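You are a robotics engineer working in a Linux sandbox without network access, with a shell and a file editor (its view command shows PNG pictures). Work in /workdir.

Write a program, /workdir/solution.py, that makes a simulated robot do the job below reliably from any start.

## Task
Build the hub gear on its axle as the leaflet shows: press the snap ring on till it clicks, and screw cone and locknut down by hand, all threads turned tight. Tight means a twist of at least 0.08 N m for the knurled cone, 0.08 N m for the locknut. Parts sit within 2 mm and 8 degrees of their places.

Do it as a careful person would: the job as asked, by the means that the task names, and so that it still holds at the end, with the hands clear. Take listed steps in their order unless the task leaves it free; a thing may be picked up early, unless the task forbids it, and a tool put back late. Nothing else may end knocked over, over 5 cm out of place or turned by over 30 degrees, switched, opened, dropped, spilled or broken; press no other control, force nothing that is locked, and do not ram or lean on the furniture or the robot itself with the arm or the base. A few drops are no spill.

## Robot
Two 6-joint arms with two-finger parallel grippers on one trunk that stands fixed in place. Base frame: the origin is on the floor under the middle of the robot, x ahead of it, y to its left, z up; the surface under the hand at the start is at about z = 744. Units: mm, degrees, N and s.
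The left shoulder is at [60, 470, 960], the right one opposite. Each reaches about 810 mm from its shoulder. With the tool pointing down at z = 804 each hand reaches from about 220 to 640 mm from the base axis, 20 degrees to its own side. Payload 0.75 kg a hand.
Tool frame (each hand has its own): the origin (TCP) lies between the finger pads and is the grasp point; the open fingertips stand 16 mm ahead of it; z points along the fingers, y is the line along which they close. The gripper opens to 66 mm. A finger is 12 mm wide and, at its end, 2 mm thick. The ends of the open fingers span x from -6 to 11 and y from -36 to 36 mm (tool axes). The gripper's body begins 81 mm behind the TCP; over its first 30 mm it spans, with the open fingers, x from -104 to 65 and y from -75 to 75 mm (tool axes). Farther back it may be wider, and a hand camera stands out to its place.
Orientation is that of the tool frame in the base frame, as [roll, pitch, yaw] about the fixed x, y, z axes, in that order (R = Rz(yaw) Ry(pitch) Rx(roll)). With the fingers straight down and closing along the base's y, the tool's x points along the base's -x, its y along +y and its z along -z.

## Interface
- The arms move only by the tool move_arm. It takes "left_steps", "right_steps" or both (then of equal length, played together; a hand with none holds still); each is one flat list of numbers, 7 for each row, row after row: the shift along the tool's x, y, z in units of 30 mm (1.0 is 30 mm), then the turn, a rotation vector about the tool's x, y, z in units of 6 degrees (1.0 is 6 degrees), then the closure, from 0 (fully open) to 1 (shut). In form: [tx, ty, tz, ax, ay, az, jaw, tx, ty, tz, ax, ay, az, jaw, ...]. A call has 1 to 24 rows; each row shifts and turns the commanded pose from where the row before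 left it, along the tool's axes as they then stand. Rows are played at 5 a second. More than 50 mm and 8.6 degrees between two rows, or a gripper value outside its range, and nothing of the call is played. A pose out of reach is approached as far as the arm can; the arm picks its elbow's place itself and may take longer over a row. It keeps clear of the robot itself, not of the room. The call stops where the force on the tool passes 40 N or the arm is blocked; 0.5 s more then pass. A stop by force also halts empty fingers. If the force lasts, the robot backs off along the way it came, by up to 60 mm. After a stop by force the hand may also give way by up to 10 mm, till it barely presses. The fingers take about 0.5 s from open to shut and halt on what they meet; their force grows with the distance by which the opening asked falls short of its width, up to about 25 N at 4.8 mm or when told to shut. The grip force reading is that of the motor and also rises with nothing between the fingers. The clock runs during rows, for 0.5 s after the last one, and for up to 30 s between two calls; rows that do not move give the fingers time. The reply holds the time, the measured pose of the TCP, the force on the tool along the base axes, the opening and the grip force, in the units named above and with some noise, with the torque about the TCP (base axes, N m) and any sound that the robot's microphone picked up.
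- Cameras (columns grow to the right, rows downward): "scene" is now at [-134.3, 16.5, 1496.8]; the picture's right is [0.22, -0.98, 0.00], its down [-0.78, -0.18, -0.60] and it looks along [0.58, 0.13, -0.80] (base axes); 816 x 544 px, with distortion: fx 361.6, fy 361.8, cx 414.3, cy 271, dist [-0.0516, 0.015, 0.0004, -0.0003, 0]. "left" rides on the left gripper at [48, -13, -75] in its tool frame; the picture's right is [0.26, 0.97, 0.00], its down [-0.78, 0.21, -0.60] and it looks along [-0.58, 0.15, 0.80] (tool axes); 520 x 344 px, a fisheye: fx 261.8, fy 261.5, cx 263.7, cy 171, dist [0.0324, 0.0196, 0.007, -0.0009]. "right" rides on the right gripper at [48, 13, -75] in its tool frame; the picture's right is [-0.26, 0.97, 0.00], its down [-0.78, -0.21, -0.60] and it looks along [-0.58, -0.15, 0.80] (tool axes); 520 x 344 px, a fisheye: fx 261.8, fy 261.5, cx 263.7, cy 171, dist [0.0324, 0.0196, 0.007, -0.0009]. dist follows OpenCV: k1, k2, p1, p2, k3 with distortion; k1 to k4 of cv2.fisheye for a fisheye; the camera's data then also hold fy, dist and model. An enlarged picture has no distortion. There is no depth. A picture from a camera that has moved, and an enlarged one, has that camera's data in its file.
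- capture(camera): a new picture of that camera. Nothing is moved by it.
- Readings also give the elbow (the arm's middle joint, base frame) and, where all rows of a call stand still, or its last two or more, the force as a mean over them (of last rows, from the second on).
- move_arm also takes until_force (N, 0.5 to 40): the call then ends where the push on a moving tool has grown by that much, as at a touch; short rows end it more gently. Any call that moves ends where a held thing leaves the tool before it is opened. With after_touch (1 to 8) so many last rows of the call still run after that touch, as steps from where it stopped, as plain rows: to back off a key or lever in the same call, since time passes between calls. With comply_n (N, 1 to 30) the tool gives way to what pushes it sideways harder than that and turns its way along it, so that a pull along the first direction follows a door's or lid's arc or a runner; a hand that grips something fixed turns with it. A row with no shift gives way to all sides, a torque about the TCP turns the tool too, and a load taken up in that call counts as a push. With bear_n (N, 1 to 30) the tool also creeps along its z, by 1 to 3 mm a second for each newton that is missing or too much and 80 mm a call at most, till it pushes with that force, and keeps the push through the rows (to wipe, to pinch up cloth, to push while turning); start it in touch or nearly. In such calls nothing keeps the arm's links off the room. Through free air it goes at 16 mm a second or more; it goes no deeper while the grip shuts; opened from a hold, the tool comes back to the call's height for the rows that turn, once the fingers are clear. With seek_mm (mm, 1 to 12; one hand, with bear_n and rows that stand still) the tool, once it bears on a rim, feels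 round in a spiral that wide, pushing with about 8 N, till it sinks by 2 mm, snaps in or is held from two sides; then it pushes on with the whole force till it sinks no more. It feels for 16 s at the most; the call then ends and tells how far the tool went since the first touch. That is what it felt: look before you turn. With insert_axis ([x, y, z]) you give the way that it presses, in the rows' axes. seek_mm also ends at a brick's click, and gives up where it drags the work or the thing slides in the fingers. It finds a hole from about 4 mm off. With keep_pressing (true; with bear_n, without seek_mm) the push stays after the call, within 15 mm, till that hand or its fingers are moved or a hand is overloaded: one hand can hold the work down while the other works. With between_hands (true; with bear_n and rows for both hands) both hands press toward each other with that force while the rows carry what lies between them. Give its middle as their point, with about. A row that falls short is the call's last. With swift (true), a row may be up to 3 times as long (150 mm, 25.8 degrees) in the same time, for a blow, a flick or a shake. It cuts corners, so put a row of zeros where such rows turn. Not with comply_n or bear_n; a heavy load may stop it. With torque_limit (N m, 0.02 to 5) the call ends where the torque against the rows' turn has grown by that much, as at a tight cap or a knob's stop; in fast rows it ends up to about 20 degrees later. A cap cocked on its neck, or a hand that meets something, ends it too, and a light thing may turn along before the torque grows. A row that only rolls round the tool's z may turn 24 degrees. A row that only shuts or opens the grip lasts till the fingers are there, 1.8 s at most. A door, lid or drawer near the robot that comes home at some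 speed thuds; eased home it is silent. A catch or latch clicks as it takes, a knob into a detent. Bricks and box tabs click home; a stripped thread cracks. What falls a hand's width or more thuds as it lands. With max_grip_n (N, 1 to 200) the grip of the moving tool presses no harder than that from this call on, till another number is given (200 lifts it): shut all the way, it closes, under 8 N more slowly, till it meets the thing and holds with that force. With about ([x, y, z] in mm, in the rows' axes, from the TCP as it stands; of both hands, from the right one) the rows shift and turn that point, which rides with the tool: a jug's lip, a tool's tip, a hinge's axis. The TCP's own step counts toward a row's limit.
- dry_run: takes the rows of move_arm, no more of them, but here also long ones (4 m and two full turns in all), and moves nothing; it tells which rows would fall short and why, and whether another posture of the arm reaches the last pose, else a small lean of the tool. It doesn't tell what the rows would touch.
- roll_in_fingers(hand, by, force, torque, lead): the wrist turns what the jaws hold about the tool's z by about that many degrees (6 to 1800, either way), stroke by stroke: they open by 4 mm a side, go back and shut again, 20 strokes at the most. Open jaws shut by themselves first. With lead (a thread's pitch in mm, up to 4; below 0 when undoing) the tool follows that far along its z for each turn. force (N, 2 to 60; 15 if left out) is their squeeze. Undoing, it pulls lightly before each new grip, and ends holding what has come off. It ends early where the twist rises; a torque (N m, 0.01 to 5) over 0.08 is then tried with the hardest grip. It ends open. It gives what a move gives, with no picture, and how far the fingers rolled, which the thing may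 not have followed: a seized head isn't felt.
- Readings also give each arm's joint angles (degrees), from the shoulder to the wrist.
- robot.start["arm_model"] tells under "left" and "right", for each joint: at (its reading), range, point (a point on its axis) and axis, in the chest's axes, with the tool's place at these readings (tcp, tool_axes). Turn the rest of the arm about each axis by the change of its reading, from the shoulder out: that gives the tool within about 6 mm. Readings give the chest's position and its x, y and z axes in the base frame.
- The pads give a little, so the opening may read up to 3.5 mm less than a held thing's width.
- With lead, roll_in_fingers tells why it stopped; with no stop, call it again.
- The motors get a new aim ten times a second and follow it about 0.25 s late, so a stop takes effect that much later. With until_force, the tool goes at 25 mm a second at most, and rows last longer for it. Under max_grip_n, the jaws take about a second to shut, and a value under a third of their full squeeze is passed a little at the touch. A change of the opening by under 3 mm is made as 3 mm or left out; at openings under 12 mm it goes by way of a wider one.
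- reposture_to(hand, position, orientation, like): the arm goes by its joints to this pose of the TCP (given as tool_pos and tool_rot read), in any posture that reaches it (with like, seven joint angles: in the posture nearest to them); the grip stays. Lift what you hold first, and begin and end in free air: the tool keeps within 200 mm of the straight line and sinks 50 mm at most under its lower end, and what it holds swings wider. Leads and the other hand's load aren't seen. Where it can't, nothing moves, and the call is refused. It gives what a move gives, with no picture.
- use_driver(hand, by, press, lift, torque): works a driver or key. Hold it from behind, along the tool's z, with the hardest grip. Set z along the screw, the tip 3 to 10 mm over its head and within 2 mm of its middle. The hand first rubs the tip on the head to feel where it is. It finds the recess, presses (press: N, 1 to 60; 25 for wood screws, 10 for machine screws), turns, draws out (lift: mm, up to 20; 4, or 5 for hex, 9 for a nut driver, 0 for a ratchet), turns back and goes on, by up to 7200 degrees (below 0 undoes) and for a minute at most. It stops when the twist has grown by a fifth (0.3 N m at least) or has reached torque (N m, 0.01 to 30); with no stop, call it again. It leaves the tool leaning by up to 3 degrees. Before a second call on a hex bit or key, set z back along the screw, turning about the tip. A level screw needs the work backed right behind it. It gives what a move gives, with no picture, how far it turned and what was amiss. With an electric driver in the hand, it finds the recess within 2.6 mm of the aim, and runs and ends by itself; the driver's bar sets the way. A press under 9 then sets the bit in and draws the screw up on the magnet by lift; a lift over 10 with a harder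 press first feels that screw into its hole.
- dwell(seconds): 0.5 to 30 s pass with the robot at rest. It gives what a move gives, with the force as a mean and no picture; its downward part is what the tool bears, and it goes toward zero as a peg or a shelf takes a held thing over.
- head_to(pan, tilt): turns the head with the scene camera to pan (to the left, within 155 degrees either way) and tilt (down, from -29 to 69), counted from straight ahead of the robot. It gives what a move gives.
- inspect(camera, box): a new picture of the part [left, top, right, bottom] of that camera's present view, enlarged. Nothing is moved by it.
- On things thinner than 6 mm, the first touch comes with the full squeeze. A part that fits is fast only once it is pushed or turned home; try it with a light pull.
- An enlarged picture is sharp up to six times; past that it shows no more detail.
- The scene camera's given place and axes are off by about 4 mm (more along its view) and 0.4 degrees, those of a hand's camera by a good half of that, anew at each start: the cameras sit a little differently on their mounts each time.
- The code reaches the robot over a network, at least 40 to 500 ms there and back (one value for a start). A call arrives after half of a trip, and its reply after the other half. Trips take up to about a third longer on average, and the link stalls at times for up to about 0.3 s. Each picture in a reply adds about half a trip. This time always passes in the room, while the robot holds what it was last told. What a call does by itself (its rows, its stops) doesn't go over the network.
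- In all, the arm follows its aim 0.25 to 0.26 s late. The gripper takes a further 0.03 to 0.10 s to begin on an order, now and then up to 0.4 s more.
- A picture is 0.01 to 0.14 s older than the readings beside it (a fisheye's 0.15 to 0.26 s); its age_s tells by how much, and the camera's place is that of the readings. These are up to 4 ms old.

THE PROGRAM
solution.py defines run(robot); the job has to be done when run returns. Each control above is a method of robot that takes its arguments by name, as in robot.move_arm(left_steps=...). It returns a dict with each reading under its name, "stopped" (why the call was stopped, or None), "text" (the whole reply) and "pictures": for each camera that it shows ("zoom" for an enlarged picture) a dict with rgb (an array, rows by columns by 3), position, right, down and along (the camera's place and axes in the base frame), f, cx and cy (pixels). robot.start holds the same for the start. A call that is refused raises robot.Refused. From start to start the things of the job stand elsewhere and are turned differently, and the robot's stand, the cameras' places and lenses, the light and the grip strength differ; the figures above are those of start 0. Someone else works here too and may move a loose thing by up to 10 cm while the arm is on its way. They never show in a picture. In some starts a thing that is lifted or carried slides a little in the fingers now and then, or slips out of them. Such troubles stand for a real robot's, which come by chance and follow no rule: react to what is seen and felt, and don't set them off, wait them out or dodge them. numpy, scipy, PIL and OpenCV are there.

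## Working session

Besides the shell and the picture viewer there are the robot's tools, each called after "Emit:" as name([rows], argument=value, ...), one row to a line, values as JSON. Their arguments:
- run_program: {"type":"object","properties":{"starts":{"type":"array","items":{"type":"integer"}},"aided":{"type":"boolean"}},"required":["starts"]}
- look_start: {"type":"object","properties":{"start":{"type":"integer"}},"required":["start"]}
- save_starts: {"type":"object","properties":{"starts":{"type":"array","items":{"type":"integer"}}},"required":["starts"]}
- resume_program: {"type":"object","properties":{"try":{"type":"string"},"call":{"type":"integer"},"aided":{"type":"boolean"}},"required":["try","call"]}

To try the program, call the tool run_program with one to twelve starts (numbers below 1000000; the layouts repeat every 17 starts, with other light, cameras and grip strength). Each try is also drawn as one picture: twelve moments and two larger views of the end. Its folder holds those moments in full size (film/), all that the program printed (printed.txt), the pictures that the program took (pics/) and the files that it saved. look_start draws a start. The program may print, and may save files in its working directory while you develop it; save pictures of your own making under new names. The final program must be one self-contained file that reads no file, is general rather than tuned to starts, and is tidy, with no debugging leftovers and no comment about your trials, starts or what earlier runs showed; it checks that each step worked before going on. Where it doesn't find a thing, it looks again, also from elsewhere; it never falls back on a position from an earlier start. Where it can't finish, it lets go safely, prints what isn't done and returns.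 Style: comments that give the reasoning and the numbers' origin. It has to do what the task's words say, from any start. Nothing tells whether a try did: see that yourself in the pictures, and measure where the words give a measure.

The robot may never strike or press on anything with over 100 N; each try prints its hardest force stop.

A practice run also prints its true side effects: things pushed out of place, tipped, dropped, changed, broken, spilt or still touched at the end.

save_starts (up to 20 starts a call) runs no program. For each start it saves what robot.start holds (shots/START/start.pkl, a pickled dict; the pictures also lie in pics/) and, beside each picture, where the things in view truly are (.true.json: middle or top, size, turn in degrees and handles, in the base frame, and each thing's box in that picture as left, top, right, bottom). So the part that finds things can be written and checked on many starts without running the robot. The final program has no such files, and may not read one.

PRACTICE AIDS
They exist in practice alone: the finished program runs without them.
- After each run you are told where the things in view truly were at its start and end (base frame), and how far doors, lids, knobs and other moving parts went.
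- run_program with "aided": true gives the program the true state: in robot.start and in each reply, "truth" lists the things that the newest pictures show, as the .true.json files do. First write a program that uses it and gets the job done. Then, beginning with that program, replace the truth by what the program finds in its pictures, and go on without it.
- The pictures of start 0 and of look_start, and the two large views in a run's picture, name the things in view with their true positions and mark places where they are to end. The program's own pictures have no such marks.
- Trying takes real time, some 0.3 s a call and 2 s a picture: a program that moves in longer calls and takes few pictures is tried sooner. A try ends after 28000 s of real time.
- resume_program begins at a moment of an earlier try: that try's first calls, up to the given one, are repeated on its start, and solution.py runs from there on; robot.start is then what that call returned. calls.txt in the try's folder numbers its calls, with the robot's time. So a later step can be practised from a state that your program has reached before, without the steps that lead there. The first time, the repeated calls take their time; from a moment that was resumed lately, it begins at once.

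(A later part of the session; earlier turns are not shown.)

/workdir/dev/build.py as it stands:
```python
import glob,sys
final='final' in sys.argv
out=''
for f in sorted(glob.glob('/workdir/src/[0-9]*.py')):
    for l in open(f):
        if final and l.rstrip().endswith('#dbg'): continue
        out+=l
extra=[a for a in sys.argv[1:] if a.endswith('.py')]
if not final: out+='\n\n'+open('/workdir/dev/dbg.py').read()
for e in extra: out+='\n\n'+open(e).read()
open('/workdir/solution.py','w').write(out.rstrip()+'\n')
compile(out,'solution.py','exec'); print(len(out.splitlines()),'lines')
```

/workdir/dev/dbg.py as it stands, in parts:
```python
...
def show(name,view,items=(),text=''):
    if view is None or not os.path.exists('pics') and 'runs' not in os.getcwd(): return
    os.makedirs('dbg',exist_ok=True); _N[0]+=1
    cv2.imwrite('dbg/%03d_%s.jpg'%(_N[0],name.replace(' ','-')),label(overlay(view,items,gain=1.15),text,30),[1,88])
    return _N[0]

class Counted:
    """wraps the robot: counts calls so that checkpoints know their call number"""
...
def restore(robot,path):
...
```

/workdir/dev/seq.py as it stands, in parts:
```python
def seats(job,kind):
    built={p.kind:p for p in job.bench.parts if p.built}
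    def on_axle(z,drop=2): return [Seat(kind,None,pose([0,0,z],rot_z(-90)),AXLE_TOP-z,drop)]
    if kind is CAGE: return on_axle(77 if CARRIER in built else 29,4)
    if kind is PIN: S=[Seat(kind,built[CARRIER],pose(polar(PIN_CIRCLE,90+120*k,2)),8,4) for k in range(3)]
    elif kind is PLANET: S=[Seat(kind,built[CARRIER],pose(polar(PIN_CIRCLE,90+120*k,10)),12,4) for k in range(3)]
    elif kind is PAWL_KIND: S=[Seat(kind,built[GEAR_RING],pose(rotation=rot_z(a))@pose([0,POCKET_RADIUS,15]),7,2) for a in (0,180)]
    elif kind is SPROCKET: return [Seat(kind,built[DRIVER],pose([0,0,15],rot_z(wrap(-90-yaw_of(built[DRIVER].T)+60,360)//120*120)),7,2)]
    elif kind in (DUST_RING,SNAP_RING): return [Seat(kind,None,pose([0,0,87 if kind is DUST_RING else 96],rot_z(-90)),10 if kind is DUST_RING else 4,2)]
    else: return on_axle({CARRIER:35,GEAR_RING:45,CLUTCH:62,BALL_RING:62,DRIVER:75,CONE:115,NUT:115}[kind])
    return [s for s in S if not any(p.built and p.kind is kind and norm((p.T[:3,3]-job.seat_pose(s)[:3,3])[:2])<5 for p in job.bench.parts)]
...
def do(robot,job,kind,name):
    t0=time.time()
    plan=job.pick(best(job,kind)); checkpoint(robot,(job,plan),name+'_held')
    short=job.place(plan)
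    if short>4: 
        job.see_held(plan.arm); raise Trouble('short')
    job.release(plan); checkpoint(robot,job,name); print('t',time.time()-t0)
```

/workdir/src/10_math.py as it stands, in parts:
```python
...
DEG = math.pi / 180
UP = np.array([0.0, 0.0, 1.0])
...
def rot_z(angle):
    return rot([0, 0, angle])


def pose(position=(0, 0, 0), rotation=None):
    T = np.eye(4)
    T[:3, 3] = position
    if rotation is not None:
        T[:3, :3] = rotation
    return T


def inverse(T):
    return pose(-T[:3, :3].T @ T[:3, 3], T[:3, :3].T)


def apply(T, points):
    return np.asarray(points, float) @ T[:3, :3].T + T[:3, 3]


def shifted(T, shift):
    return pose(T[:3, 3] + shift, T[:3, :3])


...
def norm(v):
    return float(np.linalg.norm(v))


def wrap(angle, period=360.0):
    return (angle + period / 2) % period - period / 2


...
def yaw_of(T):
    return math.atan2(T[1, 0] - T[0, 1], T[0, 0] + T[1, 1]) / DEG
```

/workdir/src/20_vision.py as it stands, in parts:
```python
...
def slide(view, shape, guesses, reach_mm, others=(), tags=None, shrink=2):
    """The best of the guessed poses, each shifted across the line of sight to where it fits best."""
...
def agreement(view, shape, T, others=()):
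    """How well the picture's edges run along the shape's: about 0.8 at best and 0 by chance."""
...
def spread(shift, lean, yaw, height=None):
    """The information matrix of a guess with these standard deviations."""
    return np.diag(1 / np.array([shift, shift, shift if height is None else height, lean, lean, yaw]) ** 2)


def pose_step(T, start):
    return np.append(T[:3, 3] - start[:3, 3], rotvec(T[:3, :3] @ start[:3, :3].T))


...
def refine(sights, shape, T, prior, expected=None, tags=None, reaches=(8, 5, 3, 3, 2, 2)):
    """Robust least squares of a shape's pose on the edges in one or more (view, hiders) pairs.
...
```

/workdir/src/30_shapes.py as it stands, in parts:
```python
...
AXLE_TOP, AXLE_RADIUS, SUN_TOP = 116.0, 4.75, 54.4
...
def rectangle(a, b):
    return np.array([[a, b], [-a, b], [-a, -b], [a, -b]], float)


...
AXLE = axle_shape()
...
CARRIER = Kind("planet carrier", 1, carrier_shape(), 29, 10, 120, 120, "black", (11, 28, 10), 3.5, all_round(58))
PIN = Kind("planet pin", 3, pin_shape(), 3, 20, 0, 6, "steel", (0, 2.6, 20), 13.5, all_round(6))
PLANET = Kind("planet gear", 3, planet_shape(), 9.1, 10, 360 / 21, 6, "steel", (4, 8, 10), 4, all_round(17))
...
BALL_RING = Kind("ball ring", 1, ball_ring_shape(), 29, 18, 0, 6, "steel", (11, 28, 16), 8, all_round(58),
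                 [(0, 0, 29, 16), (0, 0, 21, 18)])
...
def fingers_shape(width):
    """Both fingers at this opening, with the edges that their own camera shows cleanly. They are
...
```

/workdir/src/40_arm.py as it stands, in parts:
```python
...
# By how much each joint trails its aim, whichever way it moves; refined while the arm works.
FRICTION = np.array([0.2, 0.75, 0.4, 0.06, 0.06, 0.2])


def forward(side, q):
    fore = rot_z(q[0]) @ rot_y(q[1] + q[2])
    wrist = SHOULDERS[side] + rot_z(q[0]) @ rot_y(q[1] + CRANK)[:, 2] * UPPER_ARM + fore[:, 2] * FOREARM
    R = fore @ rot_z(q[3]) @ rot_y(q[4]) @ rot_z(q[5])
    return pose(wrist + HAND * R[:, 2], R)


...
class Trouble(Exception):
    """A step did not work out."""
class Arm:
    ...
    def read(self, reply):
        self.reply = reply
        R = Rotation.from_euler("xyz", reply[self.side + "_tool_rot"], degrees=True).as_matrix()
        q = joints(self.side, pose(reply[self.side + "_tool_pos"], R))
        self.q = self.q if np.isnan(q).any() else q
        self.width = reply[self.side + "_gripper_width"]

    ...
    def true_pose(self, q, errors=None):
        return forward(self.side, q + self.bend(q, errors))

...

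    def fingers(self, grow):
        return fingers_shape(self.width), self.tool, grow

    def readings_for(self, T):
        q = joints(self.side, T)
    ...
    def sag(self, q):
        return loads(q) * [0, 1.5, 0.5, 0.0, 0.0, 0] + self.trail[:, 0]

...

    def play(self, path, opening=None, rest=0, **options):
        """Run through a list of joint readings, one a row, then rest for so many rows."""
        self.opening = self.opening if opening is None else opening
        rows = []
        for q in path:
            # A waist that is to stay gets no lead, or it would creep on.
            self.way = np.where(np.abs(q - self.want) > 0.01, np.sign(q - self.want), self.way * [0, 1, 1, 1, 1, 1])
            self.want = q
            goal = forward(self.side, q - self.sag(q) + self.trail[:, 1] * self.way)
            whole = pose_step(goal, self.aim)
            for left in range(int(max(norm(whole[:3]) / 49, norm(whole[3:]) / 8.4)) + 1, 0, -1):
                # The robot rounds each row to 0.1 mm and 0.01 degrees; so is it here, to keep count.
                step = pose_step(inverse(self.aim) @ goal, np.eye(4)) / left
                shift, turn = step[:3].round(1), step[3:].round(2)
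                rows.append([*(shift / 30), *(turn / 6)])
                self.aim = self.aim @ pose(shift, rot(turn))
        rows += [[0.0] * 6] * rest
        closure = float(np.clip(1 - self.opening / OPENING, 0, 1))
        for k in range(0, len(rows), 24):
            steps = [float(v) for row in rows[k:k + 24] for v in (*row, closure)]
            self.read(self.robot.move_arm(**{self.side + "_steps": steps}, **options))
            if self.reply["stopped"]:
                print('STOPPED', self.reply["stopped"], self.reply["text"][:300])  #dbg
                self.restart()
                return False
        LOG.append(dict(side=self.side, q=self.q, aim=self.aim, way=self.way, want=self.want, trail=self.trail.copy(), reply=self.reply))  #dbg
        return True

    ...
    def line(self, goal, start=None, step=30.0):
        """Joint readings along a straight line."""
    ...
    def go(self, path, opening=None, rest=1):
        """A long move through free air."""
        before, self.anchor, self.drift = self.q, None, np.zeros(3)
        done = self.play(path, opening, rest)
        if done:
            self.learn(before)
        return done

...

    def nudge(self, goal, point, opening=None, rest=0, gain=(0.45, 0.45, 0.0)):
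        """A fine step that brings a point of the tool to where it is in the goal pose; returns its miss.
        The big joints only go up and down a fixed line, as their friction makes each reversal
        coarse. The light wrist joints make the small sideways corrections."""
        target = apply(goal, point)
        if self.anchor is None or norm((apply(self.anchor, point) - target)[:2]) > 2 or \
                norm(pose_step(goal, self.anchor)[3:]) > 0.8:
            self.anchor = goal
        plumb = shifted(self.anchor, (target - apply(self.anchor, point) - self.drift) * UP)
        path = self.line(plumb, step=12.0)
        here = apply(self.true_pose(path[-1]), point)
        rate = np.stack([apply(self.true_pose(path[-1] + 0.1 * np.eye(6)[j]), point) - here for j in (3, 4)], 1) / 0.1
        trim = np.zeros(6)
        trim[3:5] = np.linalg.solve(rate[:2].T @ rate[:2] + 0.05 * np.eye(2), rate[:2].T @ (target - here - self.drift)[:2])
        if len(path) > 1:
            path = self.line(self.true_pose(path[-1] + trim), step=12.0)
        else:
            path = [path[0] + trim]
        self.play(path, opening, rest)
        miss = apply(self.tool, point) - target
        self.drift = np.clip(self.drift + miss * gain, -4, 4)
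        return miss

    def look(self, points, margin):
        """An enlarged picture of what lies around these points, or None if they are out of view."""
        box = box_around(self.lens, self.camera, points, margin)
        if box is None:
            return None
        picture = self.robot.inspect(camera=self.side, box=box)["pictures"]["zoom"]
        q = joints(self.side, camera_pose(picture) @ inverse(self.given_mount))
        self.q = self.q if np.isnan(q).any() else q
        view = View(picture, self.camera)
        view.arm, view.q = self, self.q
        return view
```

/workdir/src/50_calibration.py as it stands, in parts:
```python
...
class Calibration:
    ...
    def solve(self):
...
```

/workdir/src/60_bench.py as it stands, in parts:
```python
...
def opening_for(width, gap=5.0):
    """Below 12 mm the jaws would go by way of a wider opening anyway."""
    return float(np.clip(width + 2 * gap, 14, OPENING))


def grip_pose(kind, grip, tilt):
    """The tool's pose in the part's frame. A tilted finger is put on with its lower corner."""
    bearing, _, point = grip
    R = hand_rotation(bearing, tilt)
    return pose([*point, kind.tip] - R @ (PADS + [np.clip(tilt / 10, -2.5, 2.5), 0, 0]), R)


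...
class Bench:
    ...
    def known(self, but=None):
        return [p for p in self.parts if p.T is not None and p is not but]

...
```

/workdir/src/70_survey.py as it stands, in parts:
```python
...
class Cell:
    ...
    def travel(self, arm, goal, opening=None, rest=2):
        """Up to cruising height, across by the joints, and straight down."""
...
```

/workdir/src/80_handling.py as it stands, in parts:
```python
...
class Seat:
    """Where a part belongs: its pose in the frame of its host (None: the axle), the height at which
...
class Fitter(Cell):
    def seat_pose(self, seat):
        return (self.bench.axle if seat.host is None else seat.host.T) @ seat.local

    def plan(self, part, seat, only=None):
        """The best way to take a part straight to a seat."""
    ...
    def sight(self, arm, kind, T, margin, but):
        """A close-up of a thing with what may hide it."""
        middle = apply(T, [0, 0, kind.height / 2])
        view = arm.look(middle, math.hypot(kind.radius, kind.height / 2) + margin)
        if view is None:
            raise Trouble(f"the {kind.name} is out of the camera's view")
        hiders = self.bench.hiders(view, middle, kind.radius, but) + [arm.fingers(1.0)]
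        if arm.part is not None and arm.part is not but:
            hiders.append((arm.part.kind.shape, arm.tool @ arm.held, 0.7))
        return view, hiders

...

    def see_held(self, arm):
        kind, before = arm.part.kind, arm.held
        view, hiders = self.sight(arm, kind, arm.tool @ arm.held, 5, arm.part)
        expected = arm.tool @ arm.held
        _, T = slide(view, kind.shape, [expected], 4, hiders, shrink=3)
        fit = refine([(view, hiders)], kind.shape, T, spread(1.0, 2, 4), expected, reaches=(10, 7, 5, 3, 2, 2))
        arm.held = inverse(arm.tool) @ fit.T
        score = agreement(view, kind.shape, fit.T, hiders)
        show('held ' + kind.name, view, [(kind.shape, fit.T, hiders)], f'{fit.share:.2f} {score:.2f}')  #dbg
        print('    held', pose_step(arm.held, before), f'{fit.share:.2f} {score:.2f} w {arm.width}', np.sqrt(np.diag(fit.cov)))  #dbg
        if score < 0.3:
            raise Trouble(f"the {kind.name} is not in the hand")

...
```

```bash
cd /workdir; python3 - <<'E'
s=open('src/40_arm.py').read()
s=s.replace('''FRICTION = np.array([0.2, 0.75, 0.4, 0.06, 0.06, 0.2])
''','''FRICTION = np.array([0.2, 0.75, 0.4, 0.06, 0.06, 0.2])
STIFFNESS = np.array([50, 290, 250, 11, 42, 11])  # N m/rad, from how far the joints give under a push
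''')
s=s.replace('''    def play(self, path, opening=None, rest=0, **options):
        """Run through a list of joint readings, one a row, then rest for so many rows."""
''','''    def rates(self, q, point):
        """By how many mm a point of the tool moves for a degree of each joint."""
        here = apply(self.true_pose(q), point)
        return np.stack([apply(self.true_pose(q + 0.1 * e), point) - here for e in np.eye(6)], 1) / 0.1

    def play(self, path, opening=None, rest=0, load=0.0, **options):
        """Run through a list of joint readings, one a row, then rest for so many rows. The load is
        a further lead for each joint, to press with."""
''')
s=s.replace("goal = forward(self.side, q - self.sag(q) + self.trail[:, 1] * self.way)","goal = forward(self.side, q - self.sag(q) + self.trail[:, 1] * self.way + load)")
a=s.index('    def nudge('); b=s.index('    def look(')
s=s[:a]+'''    def nudge(self, goal, point, gain=(0.45, 0.45, 0.3), push=0.0, rest=0):
        """A fine step that brings a point of the tool to where it is in the goal pose; returns its miss.
        The big joints only go up and down a fixed line, as their friction makes each reversal
        coarse. The light wrist joints make the small sideways corrections. A push (N, downward) is
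        made by the joints' torques: just aiming lower would shove the tool outward as well."""
        target = apply(goal, point)
        if self.anchor is None or norm((apply(self.anchor, point) - target)[:2]) > 2 or \\
                norm(pose_step(goal, self.anchor)[3:]) > 0.8:
            self.anchor = goal
        q = self.line(shifted(self.anchor, (target - apply(self.anchor, point) - self.drift) * UP))[-1]
        rates = self.rates(q, point)
        wrist, way = rates[:2, 3:5], target - apply(self.true_pose(q), point) - self.drift
        q[3:5] += np.linalg.solve(wrist.T @ wrist + 0.05 * np.eye(2), wrist.T @ way[:2])
        path = self.line(self.true_pose(q), step=12.0)[:-1] + [q]
        if not self.play(path, rest=rest, load=-push * rates[2] / STIFFNESS / DEG ** 2 / 1000):
            raise Trouble(f"the {self.side} hand met something")
        miss = apply(self.tool, point) - target
        self.drift = np.clip(self.drift + miss * gain, -4, 4)
        return miss

'''+s[b:]
s=s.replace('''    def fingers(self, grow):
        return fingers_shape(self.width), self.tool, grow
''','''    def fingers(self, grow):
        """The fingers as a hider. Their pads give, so on a part they stand wider than they read."""
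        return fingers_shape(self.width + 1.3 * (self.part is not None)), self.tool, grow
''')
open('src/40_arm.py','w').write(s)

s=open('src/80_handling.py').read()
s=s.replace("hiders = self.bench.hiders(view, middle, kind.radius, but) + [arm.fingers(1.0)]","hiders = self.bench.hiders(view, middle, kind.radius, but) + [arm.fingers(0.1 if but is arm.part else 0.8)]")
a=s.index('    def see_held(')
s=s[:a]+'''    def see_held(self, arm, height=None):
        """Measure how the part lies in the fingers. Its height is given where it rests on something."""
        kind, before = arm.part.kind, arm.held
        expected = arm.tool @ arm.held
        view, hiders = self.sight(arm, kind, expected, 5, arm.part)
        prior = spread(1.0, 1.2, 4, 0.6)
        if height is not None:
            expected[2, 3], prior = height, spread(1.0, 1.2, 4, 0.3)
        best = (-1, None)
        for T, bonus in ((expected, 0.05), (slide(view, kind.shape, [expected], 4, hiders, shrink=3)[1], 0)):
            fit = refine([(view, hiders)], kind.shape, T, prior, expected, reaches=(12, 8, 5, 3, 2, 2))
            best = max(best, (agreement(view, kind.shape, fit.T, hiders) + bonus, fit), key=lambda b: b[0])
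        score, fit = best
        arm.held = inverse(arm.tool) @ fit.T
        show('held ' + kind.name, view, [(kind.shape, fit.T, hiders)], f'{fit.share:.2f} {score:.2f}')  #dbg
        print('    held', pose_step(arm.held, before), f'{fit.share:.2f} {score:.2f} w {arm.width}', np.sqrt(np.diag(fit.cov)))  #dbg
        if score < 0.3:
            raise Trouble(f"the {kind.name} is not in the hand")

    def lower(self, arm, goal, point, mouth=0.0, force=0.0, beyond=0.0):
        """Bring a point of the tool straight down to where it is in the goal pose, in steps that get
        short near the goal and near the mouth, a height at which a part has to find its way in.
        Where the soft arm falls behind, it pushes with up to so many newtons.
        Returns how far above the goal the point stays."""
        def above():
            return (apply(arm.tool, point) - apply(goal, point))[2]

        height, push, aims = (apply(arm.wanted, point) - apply(goal, point))[2], 0.0, 0
        arm.anchor, miss = None, np.zeros(3)
        trace = []  #dbg
        while True:
            lag, free = above() - height, height > mouth + 0.5
            if lag > (3.5 if free else 1.3) or (push and lag > 0.3):
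                push += 1.5 + push / 3
                if push > force:
                    break
            elif height <= -beyond:
                break
            elif free and height < mouth + 2.6 and norm(miss[:2]) > 0.3 and aims < 3:
                aims += 1
            else:
                height, push = min(height, above() + 1), 0.0
                stop = mouth + 2 if height > mouth + 2.6 else 0 if height < mouth - 2.5 else height
                height = max(-beyond, height - np.clip((height - stop) / 2, 1.6, 7))
            miss = arm.nudge(shifted(goal, height * UP), point, np.array([0.45, 0.45, 0.3]) * (height > mouth + 0.5), push)
            trace.append((height, push, *miss))  #dbg
        print(np.array(trace).T.round(1))  #dbg
        return above()

    def see_stand(self, arm):
        """The axle's pose as this arm, in its present posture, reckons it."""
        axle = self.bench.axle
        view = arm.look(apply(axle, [[x, y, 0] for x, y in rectangle(32, 32)] + [[0, 0, 100]]), 3)
        hiders = [(p.kind.shape, p.T, 0.7) for p in self.bench.known() if p.built] + [arm.fingers(1.5)]
        if arm.part is not None:
            hiders.append((arm.part.kind.shape, arm.tool @ arm.held, 0.7))
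        fit = refine([(view, hiders)], AXLE, axle, spread(0.8, 0.08, 0.3, 0.4), reaches=(6, 4, 3, 2))
        show('stand', view, [(AXLE, fit.T, hiders)], f'{fit.share:.2f}')  #dbg
        print('    stand', pose_step(fit.T, axle), f'{fit.share:.2f} {fit.count}')  #dbg
        return fit.T

    def see_built(self, arm, part, prior):
        """The pose of a part that is built in, as this arm reckons it."""
        sight = self.sight(arm, part.kind, part.T, 4, part)
        _, T = slide(sight[0], part.kind.shape, [part.T], 2, sight[1], shrink=2)
        fit = refine([sight], part.kind.shape, T, prior, part.T, reaches=(10, 7, 5, 3, 2, 2))
        show('built ' + part.kind.name, sight[0], [(part.kind.shape, fit.T, sight[1])], f'{fit.share:.2f}')  #dbg
        print('    built', part.kind.name, pose_step(fit.T, part.T), f'{fit.share:.2f}', np.sqrt(np.diag(fit.cov)))  #dbg
        return fit.T

    def aim(self, plan, host=None):
        """The tool pose that has the held part in its seat."""
        arm, kind, seat = plan.arm, plan.part.kind, plan.seat
        T = (self.seat_pose(seat) if host is None else host @ seat.local) @ pose(rotation=rot_z(plan.turn))
        if kind.turn < 10:
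            nominal = T @ grip_pose(kind, plan.grip, plan.tilt)
            T = T @ pose(rotation=rot_z(wrap(yaw_of(nominal @ arm.held) - yaw_of(T))))
        return T @ inverse(arm.held)

    def see_seat(self, plan):
        host = plan.seat.host
        if host is None:
            return self.see_stand(plan.arm)
        host.T = self.see_built(plan.arm, host, spread(0.8, 0.3, 3, 0.4))
        return host.T

    def place(self, plan):
        arm, seat = plan.arm, plan.seat
        self.travel(arm, shifted(self.aim(plan), (seat.mouth + 12) * UP))
        self.see_held(arm)
        for attempt in range(5):
            host = self.see_seat(plan)
            goal = shifted(self.aim(plan, host), plan.lift * UP)
            short = self.lower(arm, goal, arm.held[:3, 3], seat.mouth - plan.lift, 6, 1.5 * (plan.lift == 0))
            print(f'    attempt {attempt}: short {short:.1f}')  #dbg
            if short < 2.5:
                return short
            at_mouth = abs(short + plan.lift - seat.mouth) < 2
            self.see_held(arm, (host @ seat.local)[2, 3] + seat.mouth - 0.3 if at_mouth else None)
            print('    miss', pose_step(arm.tool @ arm.held, self.see_seat(plan) @ seat.local)[:5])  #dbg
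            arm.go(arm.line(shifted(self.aim(plan), (seat.mouth + 10) * UP), step=6), rest=2)
        return short

    def release(self, plan):
        arm, part = plan.arm, plan.part
        part.T, part.built = arm.tool @ arm.held, True
        print('    at release', pose_step(part.T, self.seat_pose(plan.seat)), 'z', part.T[2, 3] - self.bench.axle[2, 3])  #dbg
        arm.play([arm.q])
        arm.play([], opening_for(plan.grip[1], 3), rest=1)
        arm.part = None
        arm.go(arm.line(shifted(arm.wanted, 30 * UP), step=8), rest=2)
        part.T = self.see_built(arm, part, spread(1, 2, 5, 3))
        print('    after', pose_step(part.T, self.seat_pose(plan.seat)), 'z', part.T[2, 3] - self.bench.axle[2, 3])  #dbg


'''
open('src/80_handling.py','w').write(s)
s=open('dev/seq.py').read()
s=s.replace("on_axle(z,drop=2): return [Seat(kind,None,pose([0,0,z],rot_z(-90)),AXLE_TOP-z,drop)]","on_axle(z,drop=2,top=AXLE_TOP): return [Seat(kind,None,pose([0,0,z],rot_z(-90)),top-z,drop)]")
s=s.replace("return on_axle(77 if CARRIER in built else 29,4)","return on_axle(77,4,80) if CARRIER in built else on_axle(29,4,53)\n    if kind is CARRIER: return on_axle(35,2,SUN_TOP)\n    if kind is BALL_RING: return on_axle(62,2,74)")
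s=s.replace("90+120*k,2)),8,4)","90+120*k,3)),7,4)").replace("90+120*k,10)),12,4)","90+120*k,10)),13,4)")
open('dev/seq.py','w').write(s)
E
cat > dev/x6.py <<'E'
def run(robot):
    robot=Counted(robot); job=restore(robot,'/workdir/runs/016_start0/ck/carrier.pkl')
    for k,n in ((PIN,'pin1'),(PIN,'pin2'),(PIN,'pin3'),(PLANET,'planet1'),(PLANET,'planet2'),(PLANET,'planet3')): do(robot,job,k,n)
E
python3 dev/build.py dev/seq.py dev/x6.py
```

```text
1624 lines
```

Emit:
resume_program(try="016_start0", call=129)

```text
start 0: the program crashed; ended at 299 s after 107 calls; force stops 0; side effects: none; picture: runs/018_start0/film.png
truly, at the start (base frame, mm): ball cage middle [253.0, 239.0, 747.0], turned -91.0 degrees; ball cage middle [238.0, 179.0, 747.0], turned -112.0 degrees; planet carrier middle [360.0, 188.0, 753.0], turned -90.0 degrees; planet pin middle [277.0, -48.0, 754.0], turned -105.0 degrees; planet gear middle [222.0, 102.0, 753.0], turned -90.0 degrees; planet pin middle [360.0, -78.0, 754.0], turned -37.0 degrees; planet gear middle [238.0, 68.0, 749.0], turned -84.0 degrees; planet pin middle [361.0, 133.0, 754.0], turned 157.0 degrees; planet gear middle [236.0, -52.0, 749.0], turned -104.0 degrees; gear ring middle [452.0, 230.0, 755.0], turned -98.0 degrees; pawl middle [327.0, 36.0, 750.0], turned 143.0 degrees; pawl middle [331.0, -78.0, 750.0], turned -73.0 degrees; bronze clutch middle [286.0, 95.0, 752.0], turned -105.0 degrees; ball ring middle [477.0, 79.0, 753.0], turned -89.0 degrees; sprocket driver middle [369.0, -22.0, 755.0], turned -86.0 degrees; dust ring middle [442.0, -95.0, 753.0], turned -90.0 degrees
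truly, at the end (base frame, mm): ball cage middle [382.0, 70.0, 776.0], turned -162.0 degrees; ball cage middle [238.0, 179.0, 747.0], turned -112.0 degrees; planet carrier middle [382.0, 70.0, 784.0], turned 150.0 degrees; planet pin middle [373.0, 85.0, 792.0], turned -104.0 degrees; planet gear middle [222.0, 102.0, 753.0], turned -90.0 degrees; planet pin middle [360.0, -78.0, 754.0], turned -37.0 degrees; planet gear middle [238.0, 68.0, 749.0], turned -84.0 degrees; planet pin middle [373.0, 56.0, 792.0], turned -23.0 degrees; planet gear middle [236.0, -52.0, 749.0], turned -104.0 degrees; gear ring middle [452.0, 230.0, 755.0], turned -98.0 degrees; pawl middle [327.0, 36.0, 750.0], turned 143.0 degrees; pawl middle [331.0, -78.0, 750.0], turned -73.0 degrees; bronze clutch middle [286.0, 95.0, 752.0], turned -105.0 degrees; ball ring middle [477.0, 79.0, 753.0], turned -89.0 degrees; sprocket driver middle [369.0, -22.0, 755.0], turned -86.0 degrees; dust ring middle [442.0, -95.0, 753.0], turned -90.0 degrees
  0.13 -0.21  0.23 -1.89] 0.94 [0.05 0.05 0.12 0.17 0.17 0.17]
[[ 9.9  6.   4.4  4.4  4.4  2.8  2.8  2.8]
 [ 0.   0.   0.   0.   0.   0.   1.5  3.5]
 [-2.6  0.8  0.1 -0.8  0.2  1.2  0.8  0.8]
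 [ 2.5 -0.8 -0.7  0.1  0.1 -1.1 -0.6 -0.6]
 [-3.3  0.6  0.4 -0.8  0.5  1.3  0.9  0.9]]
    attempt 0: short 3.7
    held [-0.17  0.09  0.52 -0.03  0.31  0.02] 0.84 0.76 w 4.7 [0.1  0.11 0.2  0.18 0.16 4.  ]
    built planet carrier [ 0.12  0.24 -0.08 -0.28 -0.02  0.04] 0.95 [0.05 0.05 0.13 0.18 0.17 0.24]
    miss [ 0.37 -1.34  7.3   0.42 -1.18]
    built planet carrier [-0.18  0.   -0.14  0.06  0.11  0.01] 0.96 [0.04 0.05 0.11 0.17 0.17 0.17]
[[ 9.1  6.9  5.1  5.1  5.1  5.1  3.5  1.9  0.3 -0. ]
 [ 0.   0.   0.   0.   0.   0.   0.   0.   0.   0. ]
 [-0.8 -1.1 -0.1  0.9  0.2 -0.2 -0.3  0.2  0.6  0.6]
 [ 0.8  1.2 -0.5 -0.6 -0.5  0.3  0.8  0.5  0.5  0.5]
 [-1.2 -1.2 -1.   2.   1.1 -0.1 -0.1  0.1 -0.2  0.1]]
    attempt 1: short 0.1
    at release [ 0.59  0.46  4.05  0.4  -1.01 96.04] z 41.10905020307871
    built planet pin [-1.6  -0.29 -2.35 -0.6  -0.25 -0.01] 0.91 [0.26 0.32 0.42 0.58 0.46 5.  ]
    after [-1.01  0.17  1.71 -0.26 -0.69 96.04] z 38.760141666944946
== checkpoint pin2 call 229
t 23.717464685440063
[4.5]
  pick planet pin left cost 4.5 b 300 tilt 20 turn 336 lift 4.0 score 0.76 [362.22 -79.34 746.28] 0
    near [ 0.01  0.2   0.26 -0.12 -0.04  0.  ] 0.63 [0.08 0.09 0.18 0.14 0.13 6.  ]
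[]
    shut: short 18.9 width 0.0 of 6 18.3 [ 1.46 -1.09 16.27 -0.22 -0.34  0.04]
    held [-1.72  0.48  0.35 -0.37  0.24  0.14] 0.10 0.13 w 0.0 [0.21 0.26 0.5  0.43 0.41 3.99]
Traceback (most recent call last):
  File "solution.py", line 1624, in run
    for k,n in ((PIN,'pin1'),(PIN,'pin2'),(PIN,'pin3'),(PLANET,'planet1'),(PLANET,'planet2'),(PLANET,'planet3')): do(robot,job,k,n)
                                                                                                                  ~~^^^^^^^^^^^^^^^
  File "solution.py", line 1615, in do
    plan=job.pick(best(job,kind)); checkpoint(robot,(job,plan),name+'_held')
  File "solution.py", line 1417, in pick
    self.see_held(arm)
    ~~~~~~~~~~~~~^^^^^
  File "solution.py", line 1437, in see_held
    raise Trouble(f"the {kind.name} is not in the hand")
<run_path>.Trouble: the planet pin is not in the hand
```

```bash
cd /workdir; head -c 9000 runs/018_start0/printed.txt
```

```text
[3.8, 3.9, 3.5, 4.3, 4.2, 3.8, 3.9, 4.0, 3.6]
  pick planet pin left cost 3.5 b 60 tilt -10 turn 270 lift 0.0 score 0.62 [363.45 132.57 746.13] 1
    near [ 0.18  0.09  0.1   0.98 -0.14  0.01] 0.56 [0.04 0.08 0.37 0.15 0.12 6.  ]
[[ 8.7  5.4  3.7  2.1  2.1  2.1  2.1  0.5 -0. ]
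 [ 0.   0.   0.   0.   0.   0.   0.   0.   0. ]
 [ 0.5 -0.9 -1.  -1.3  0.5 -0.4  0.   0.4  0.6]
 [ 0.7  0.3  0.5  0.9 -0.1  0.1  0.2 -1.  -1.2]
 [ 0.8 -0.6 -0.3 -2.  -0.1 -0.1  0.4  1.   0.5]]
    shut: short 0.5 width 4.7 of 6 24.8 [ 0.53 -1.06  0.39 -0.52 -0.35  0.08]
    held [-0.19  0.37  0.05 -0.39  0.02 -0.12] 0.87 0.68 w 4.7 [0.04 0.13 0.36 0.23 0.14 4.  ]
== checkpoint pin1_held call 146
    held [ 0.19 -0.04  0.02  0.08  0.51  0.07] 0.75 0.66 w 4.7 [0.09 0.15 0.36 0.33 0.29 4.  ]
    built planet carrier [-0.97  0.23 -0.6   0.08 -0.18 -0.08] 0.88 [0.03 0.04 0.09 0.25 0.25 0.11]
[[14.3 11.7 10.1  8.5  8.5  8.5  8.5  6.9  5.3  5.3  5.3]
 [ 0.   0.   0.   0.   0.   0.   0.   0.   0.   1.5  3.5]
 [-0.4  0.1 -0.5 -0.4 -0.4 -0.3 -0.3  0.5  0.6  1.1  1.3]
 [-0.8 -0.3  0.2  0.5  0.5  0.5  0.4 -0.6 -0.6 -0.9 -1.2]
 [ 3.   1.  -0.6 -0.4 -0.4 -0.2 -0.1  1.3  2.8  2.6  2.2]]
    attempt 0: short 7.5
    held [-0.54  0.28  0.83 -0.34 -0.22  0.01] 0.86 0.59 w 4.7 [0.29 0.13 0.27 0.33 0.85 4.  ]
    built planet carrier [ 0.6  -0.26  1.11  0.44 -0.22  0.43] 0.83 [0.04 0.05 0.12 0.27 0.26 0.11]
    miss [-0.22 -1.49  5.87 -1.08  0.35]
    built planet carrier [ 0.14  0.57 -0.88 -0.09  0.01 -0.57] 0.93 [0.03 0.04 0.09 0.25 0.25 0.11]
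[[13.4 11.2  9.6  8.   8.   8.   8.   6.4  6.4  4.5  2.1  0.5 -1.1 -1.1 -1.1]
 [ 0.   0.   0.   0.   0.   0.   0.   0.   1.5  0.   0.   0.   0.   1.5  3.5]
 [ 0.7  0.1 -0.4 -0.4 -0.4 -0.8  0.5  1.7  0.3  0.4  0.4  0.3  0.4  0.7  0.7]
 [-0.5 -0.4  0.4 -0.   0.2  0.8 -0.6 -0.7  0.4  0.4  0.1  0.5  0.3  0.  -0.1]
 [ 0.1  0.5 -0.7  0.4  0.2 -0.8  1.1  1.3 -1.3 -1.3 -0.3 -0.2  1.3  1.1  1. ]]
    attempt 1: short -0.1
    at release [  0.68  -0.08  -0.07  -0.09   0.99 -90.  ] z 36.68925924875373
    built planet pin [-2.    0.06  1.35 -0.97  1.62  0.08] 0.64 [0.1  0.43 0.63 1.08 0.31 4.99]
    after [ -1.32  -0.01   1.28  -2.12   1.51 -89.92] z 38.04036593297042
== checkpoint pin1 call 184
t 33.067384481430054
[4.5, 4.4, 4.0, 3.9]
  pick planet pin left cost 3.9 b 294 tilt 14 turn 96 lift 4.0 score 0.69 [279.26 -48.9  746.1 ] 0
    near [-0.14 -0.15 -0.22  0.01  0.06 -0.  ] 0.53 [0.07 0.1  0.2  0.14 0.13 6.  ]
[[ 8.9  5.4  3.7  2.1  2.1  2.1  2.1  0.5 -0. ]
 [ 0.   0.   0.   0.   0.   0.   0.   0.   0. ]
 [-0.4  0.5 -0.4 -1.   0.4  0.2 -0.9 -1.1  1.4]
 [ 1.3 -0.3  1.1  2.2 -0.5 -0.4  0.7  2.2 -0.6]
 [-1.   0.5 -0.2 -1.1 -0.3  0.4 -0.7 -1.9 -1.1]]
    shut: short -1.1 width 4.7 of 6 24.6 [ 0.38 -0.2  -1.33 -0.35 -0.23 -0.25]
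    held [ 0.7   0.14 -0.17  0.23 -0.02 -0.1 ] 0.84 0.75 w 4.7 [0.1  0.14 0.24 0.2  0.16 4.  ]
== checkpoint pin2_held call 200
    held [ 0.01  0.06  0.02 -0.12  0.09  0.02] 0.82 0.72 w 4.7 [0.11 0.12 0.24 0.18 0.17 4.  ]
    built planet carrier [ 0.46 -0.43  0.13 -0.21  0.23 -1.89] 0.94 [0.05 0.05 0.12 0.17 0.17 0.17]
[[ 9.9  6.   4.4  4.4  4.4  2.8  2.8  2.8]
 [ 0.   0.   0.   0.   0.   0.   1.5  3.5]
 [-2.6  0.8  0.1 -0.8  0.2  1.2  0.8  0.8]
 [ 2.5 -0.8 -0.7  0.1  0.1 -1.1 -0.6 -0.6]
 [-3.3  0.6  0.4 -0.8  0.5  1.3  0.9  0.9]]
    attempt 0: short 3.7
    held [-0.17  0.09  0.52 -0.03  0.31  0.02] 0.84 0.76 w 4.7 [0.1  0.11 0.2  0.18 0.16 4.  ]
    built planet carrier [ 0.12  0.24 -0.08 -0.28 -0.02  0.04] 0.95 [0.05 0.05 0.13 0.18 0.17 0.24]
    miss [ 0.37 -1.34  7.3   0.42 -1.18]
    built planet carrier [-0.18  0.   -0.14  0.06  0.11  0.01] 0.96 [0.04 0.05 0.11 0.17 0.17 0.17]
[[ 9.1  6.9  5.1  5.1  5.1  5.1  3.5  1.9  0.3 -0. ]
 [ 0.   0.   0.   0.   0.   0.   0.   0.   0.   0. ]
 [-0.8 -1.1 -0.1  0.9  0.2 -0.2 -0.3  0.2  0.6  0.6]
 [ 0.8  1.2 -0.5 -0.6 -0.5  0.3  0.8  0.5  0.5  0.5]
 [-1.2 -1.2 -1.   2.   1.1 -0.1 -0.1  0.1 -0.2  0.1]]
    attempt 1: short 0.1
    at release [ 0.59  0.46  4.05  0.4  -1.01 96.04] z 41.10905020307871
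    built planet pin [-1.6  -0.29 -2.35 -0.6  -0.25 -0.01] 0.91 [0.26 0.32 0.42 0.58 0.46 5.  ]
    after [-1.01  0.17  1.71 -0.26 -0.69 96.04] z 38.760141666944946
== checkpoint pin2 call 229
t 23.717464685440063
[4.5]
  pick planet pin left cost 4.5 b 300 tilt 20 turn 336 lift 4.0 score 0.76 [362.22 -79.34 746.28] 0
    near [ 0.01  0.2   0.26 -0.12 -0.04  0.  ] 0.63 [0.08 0.09 0.18 0.14 0.13 6.  ]
[]
    shut: short 18.9 width 0.0 of 6 18.3 [ 1.46 -1.09 16.27 -0.22 -0.34  0.04]
    held [-1.72  0.48  0.35 -0.37  0.24  0.14] 0.10 0.13 w 0.0 [0.21 0.26 0.5  0.43 0.41 3.99]
Traceback (most recent call last):
  File "solution.py", line 1624, in run
    for k,n in ((PIN,'pin1'),(PIN,'pin2'),(PIN,'pin3'),(PLANET,'planet1'),(PLANET,'planet2'),(PLANET,'planet3')): do(robot,job,k,n)
                                                                                                                  ~~^^^^^^^^^^^^^^^
  File "solution.py", line 1615, in do
    plan=job.pick(best(job,kind)); checkpoint(robot,(job,plan),name+'_held')
  File "solution.py", line 1417, in pick
    self.see_held(arm)
    ~~~~~~~~~~~~~^^^^^
  File "solution.py", line 1437, in see_held
    raise Trouble(f"the {kind.name} is not in the hand")
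<run_path>.Trouble: the planet pin is not in the hand
```

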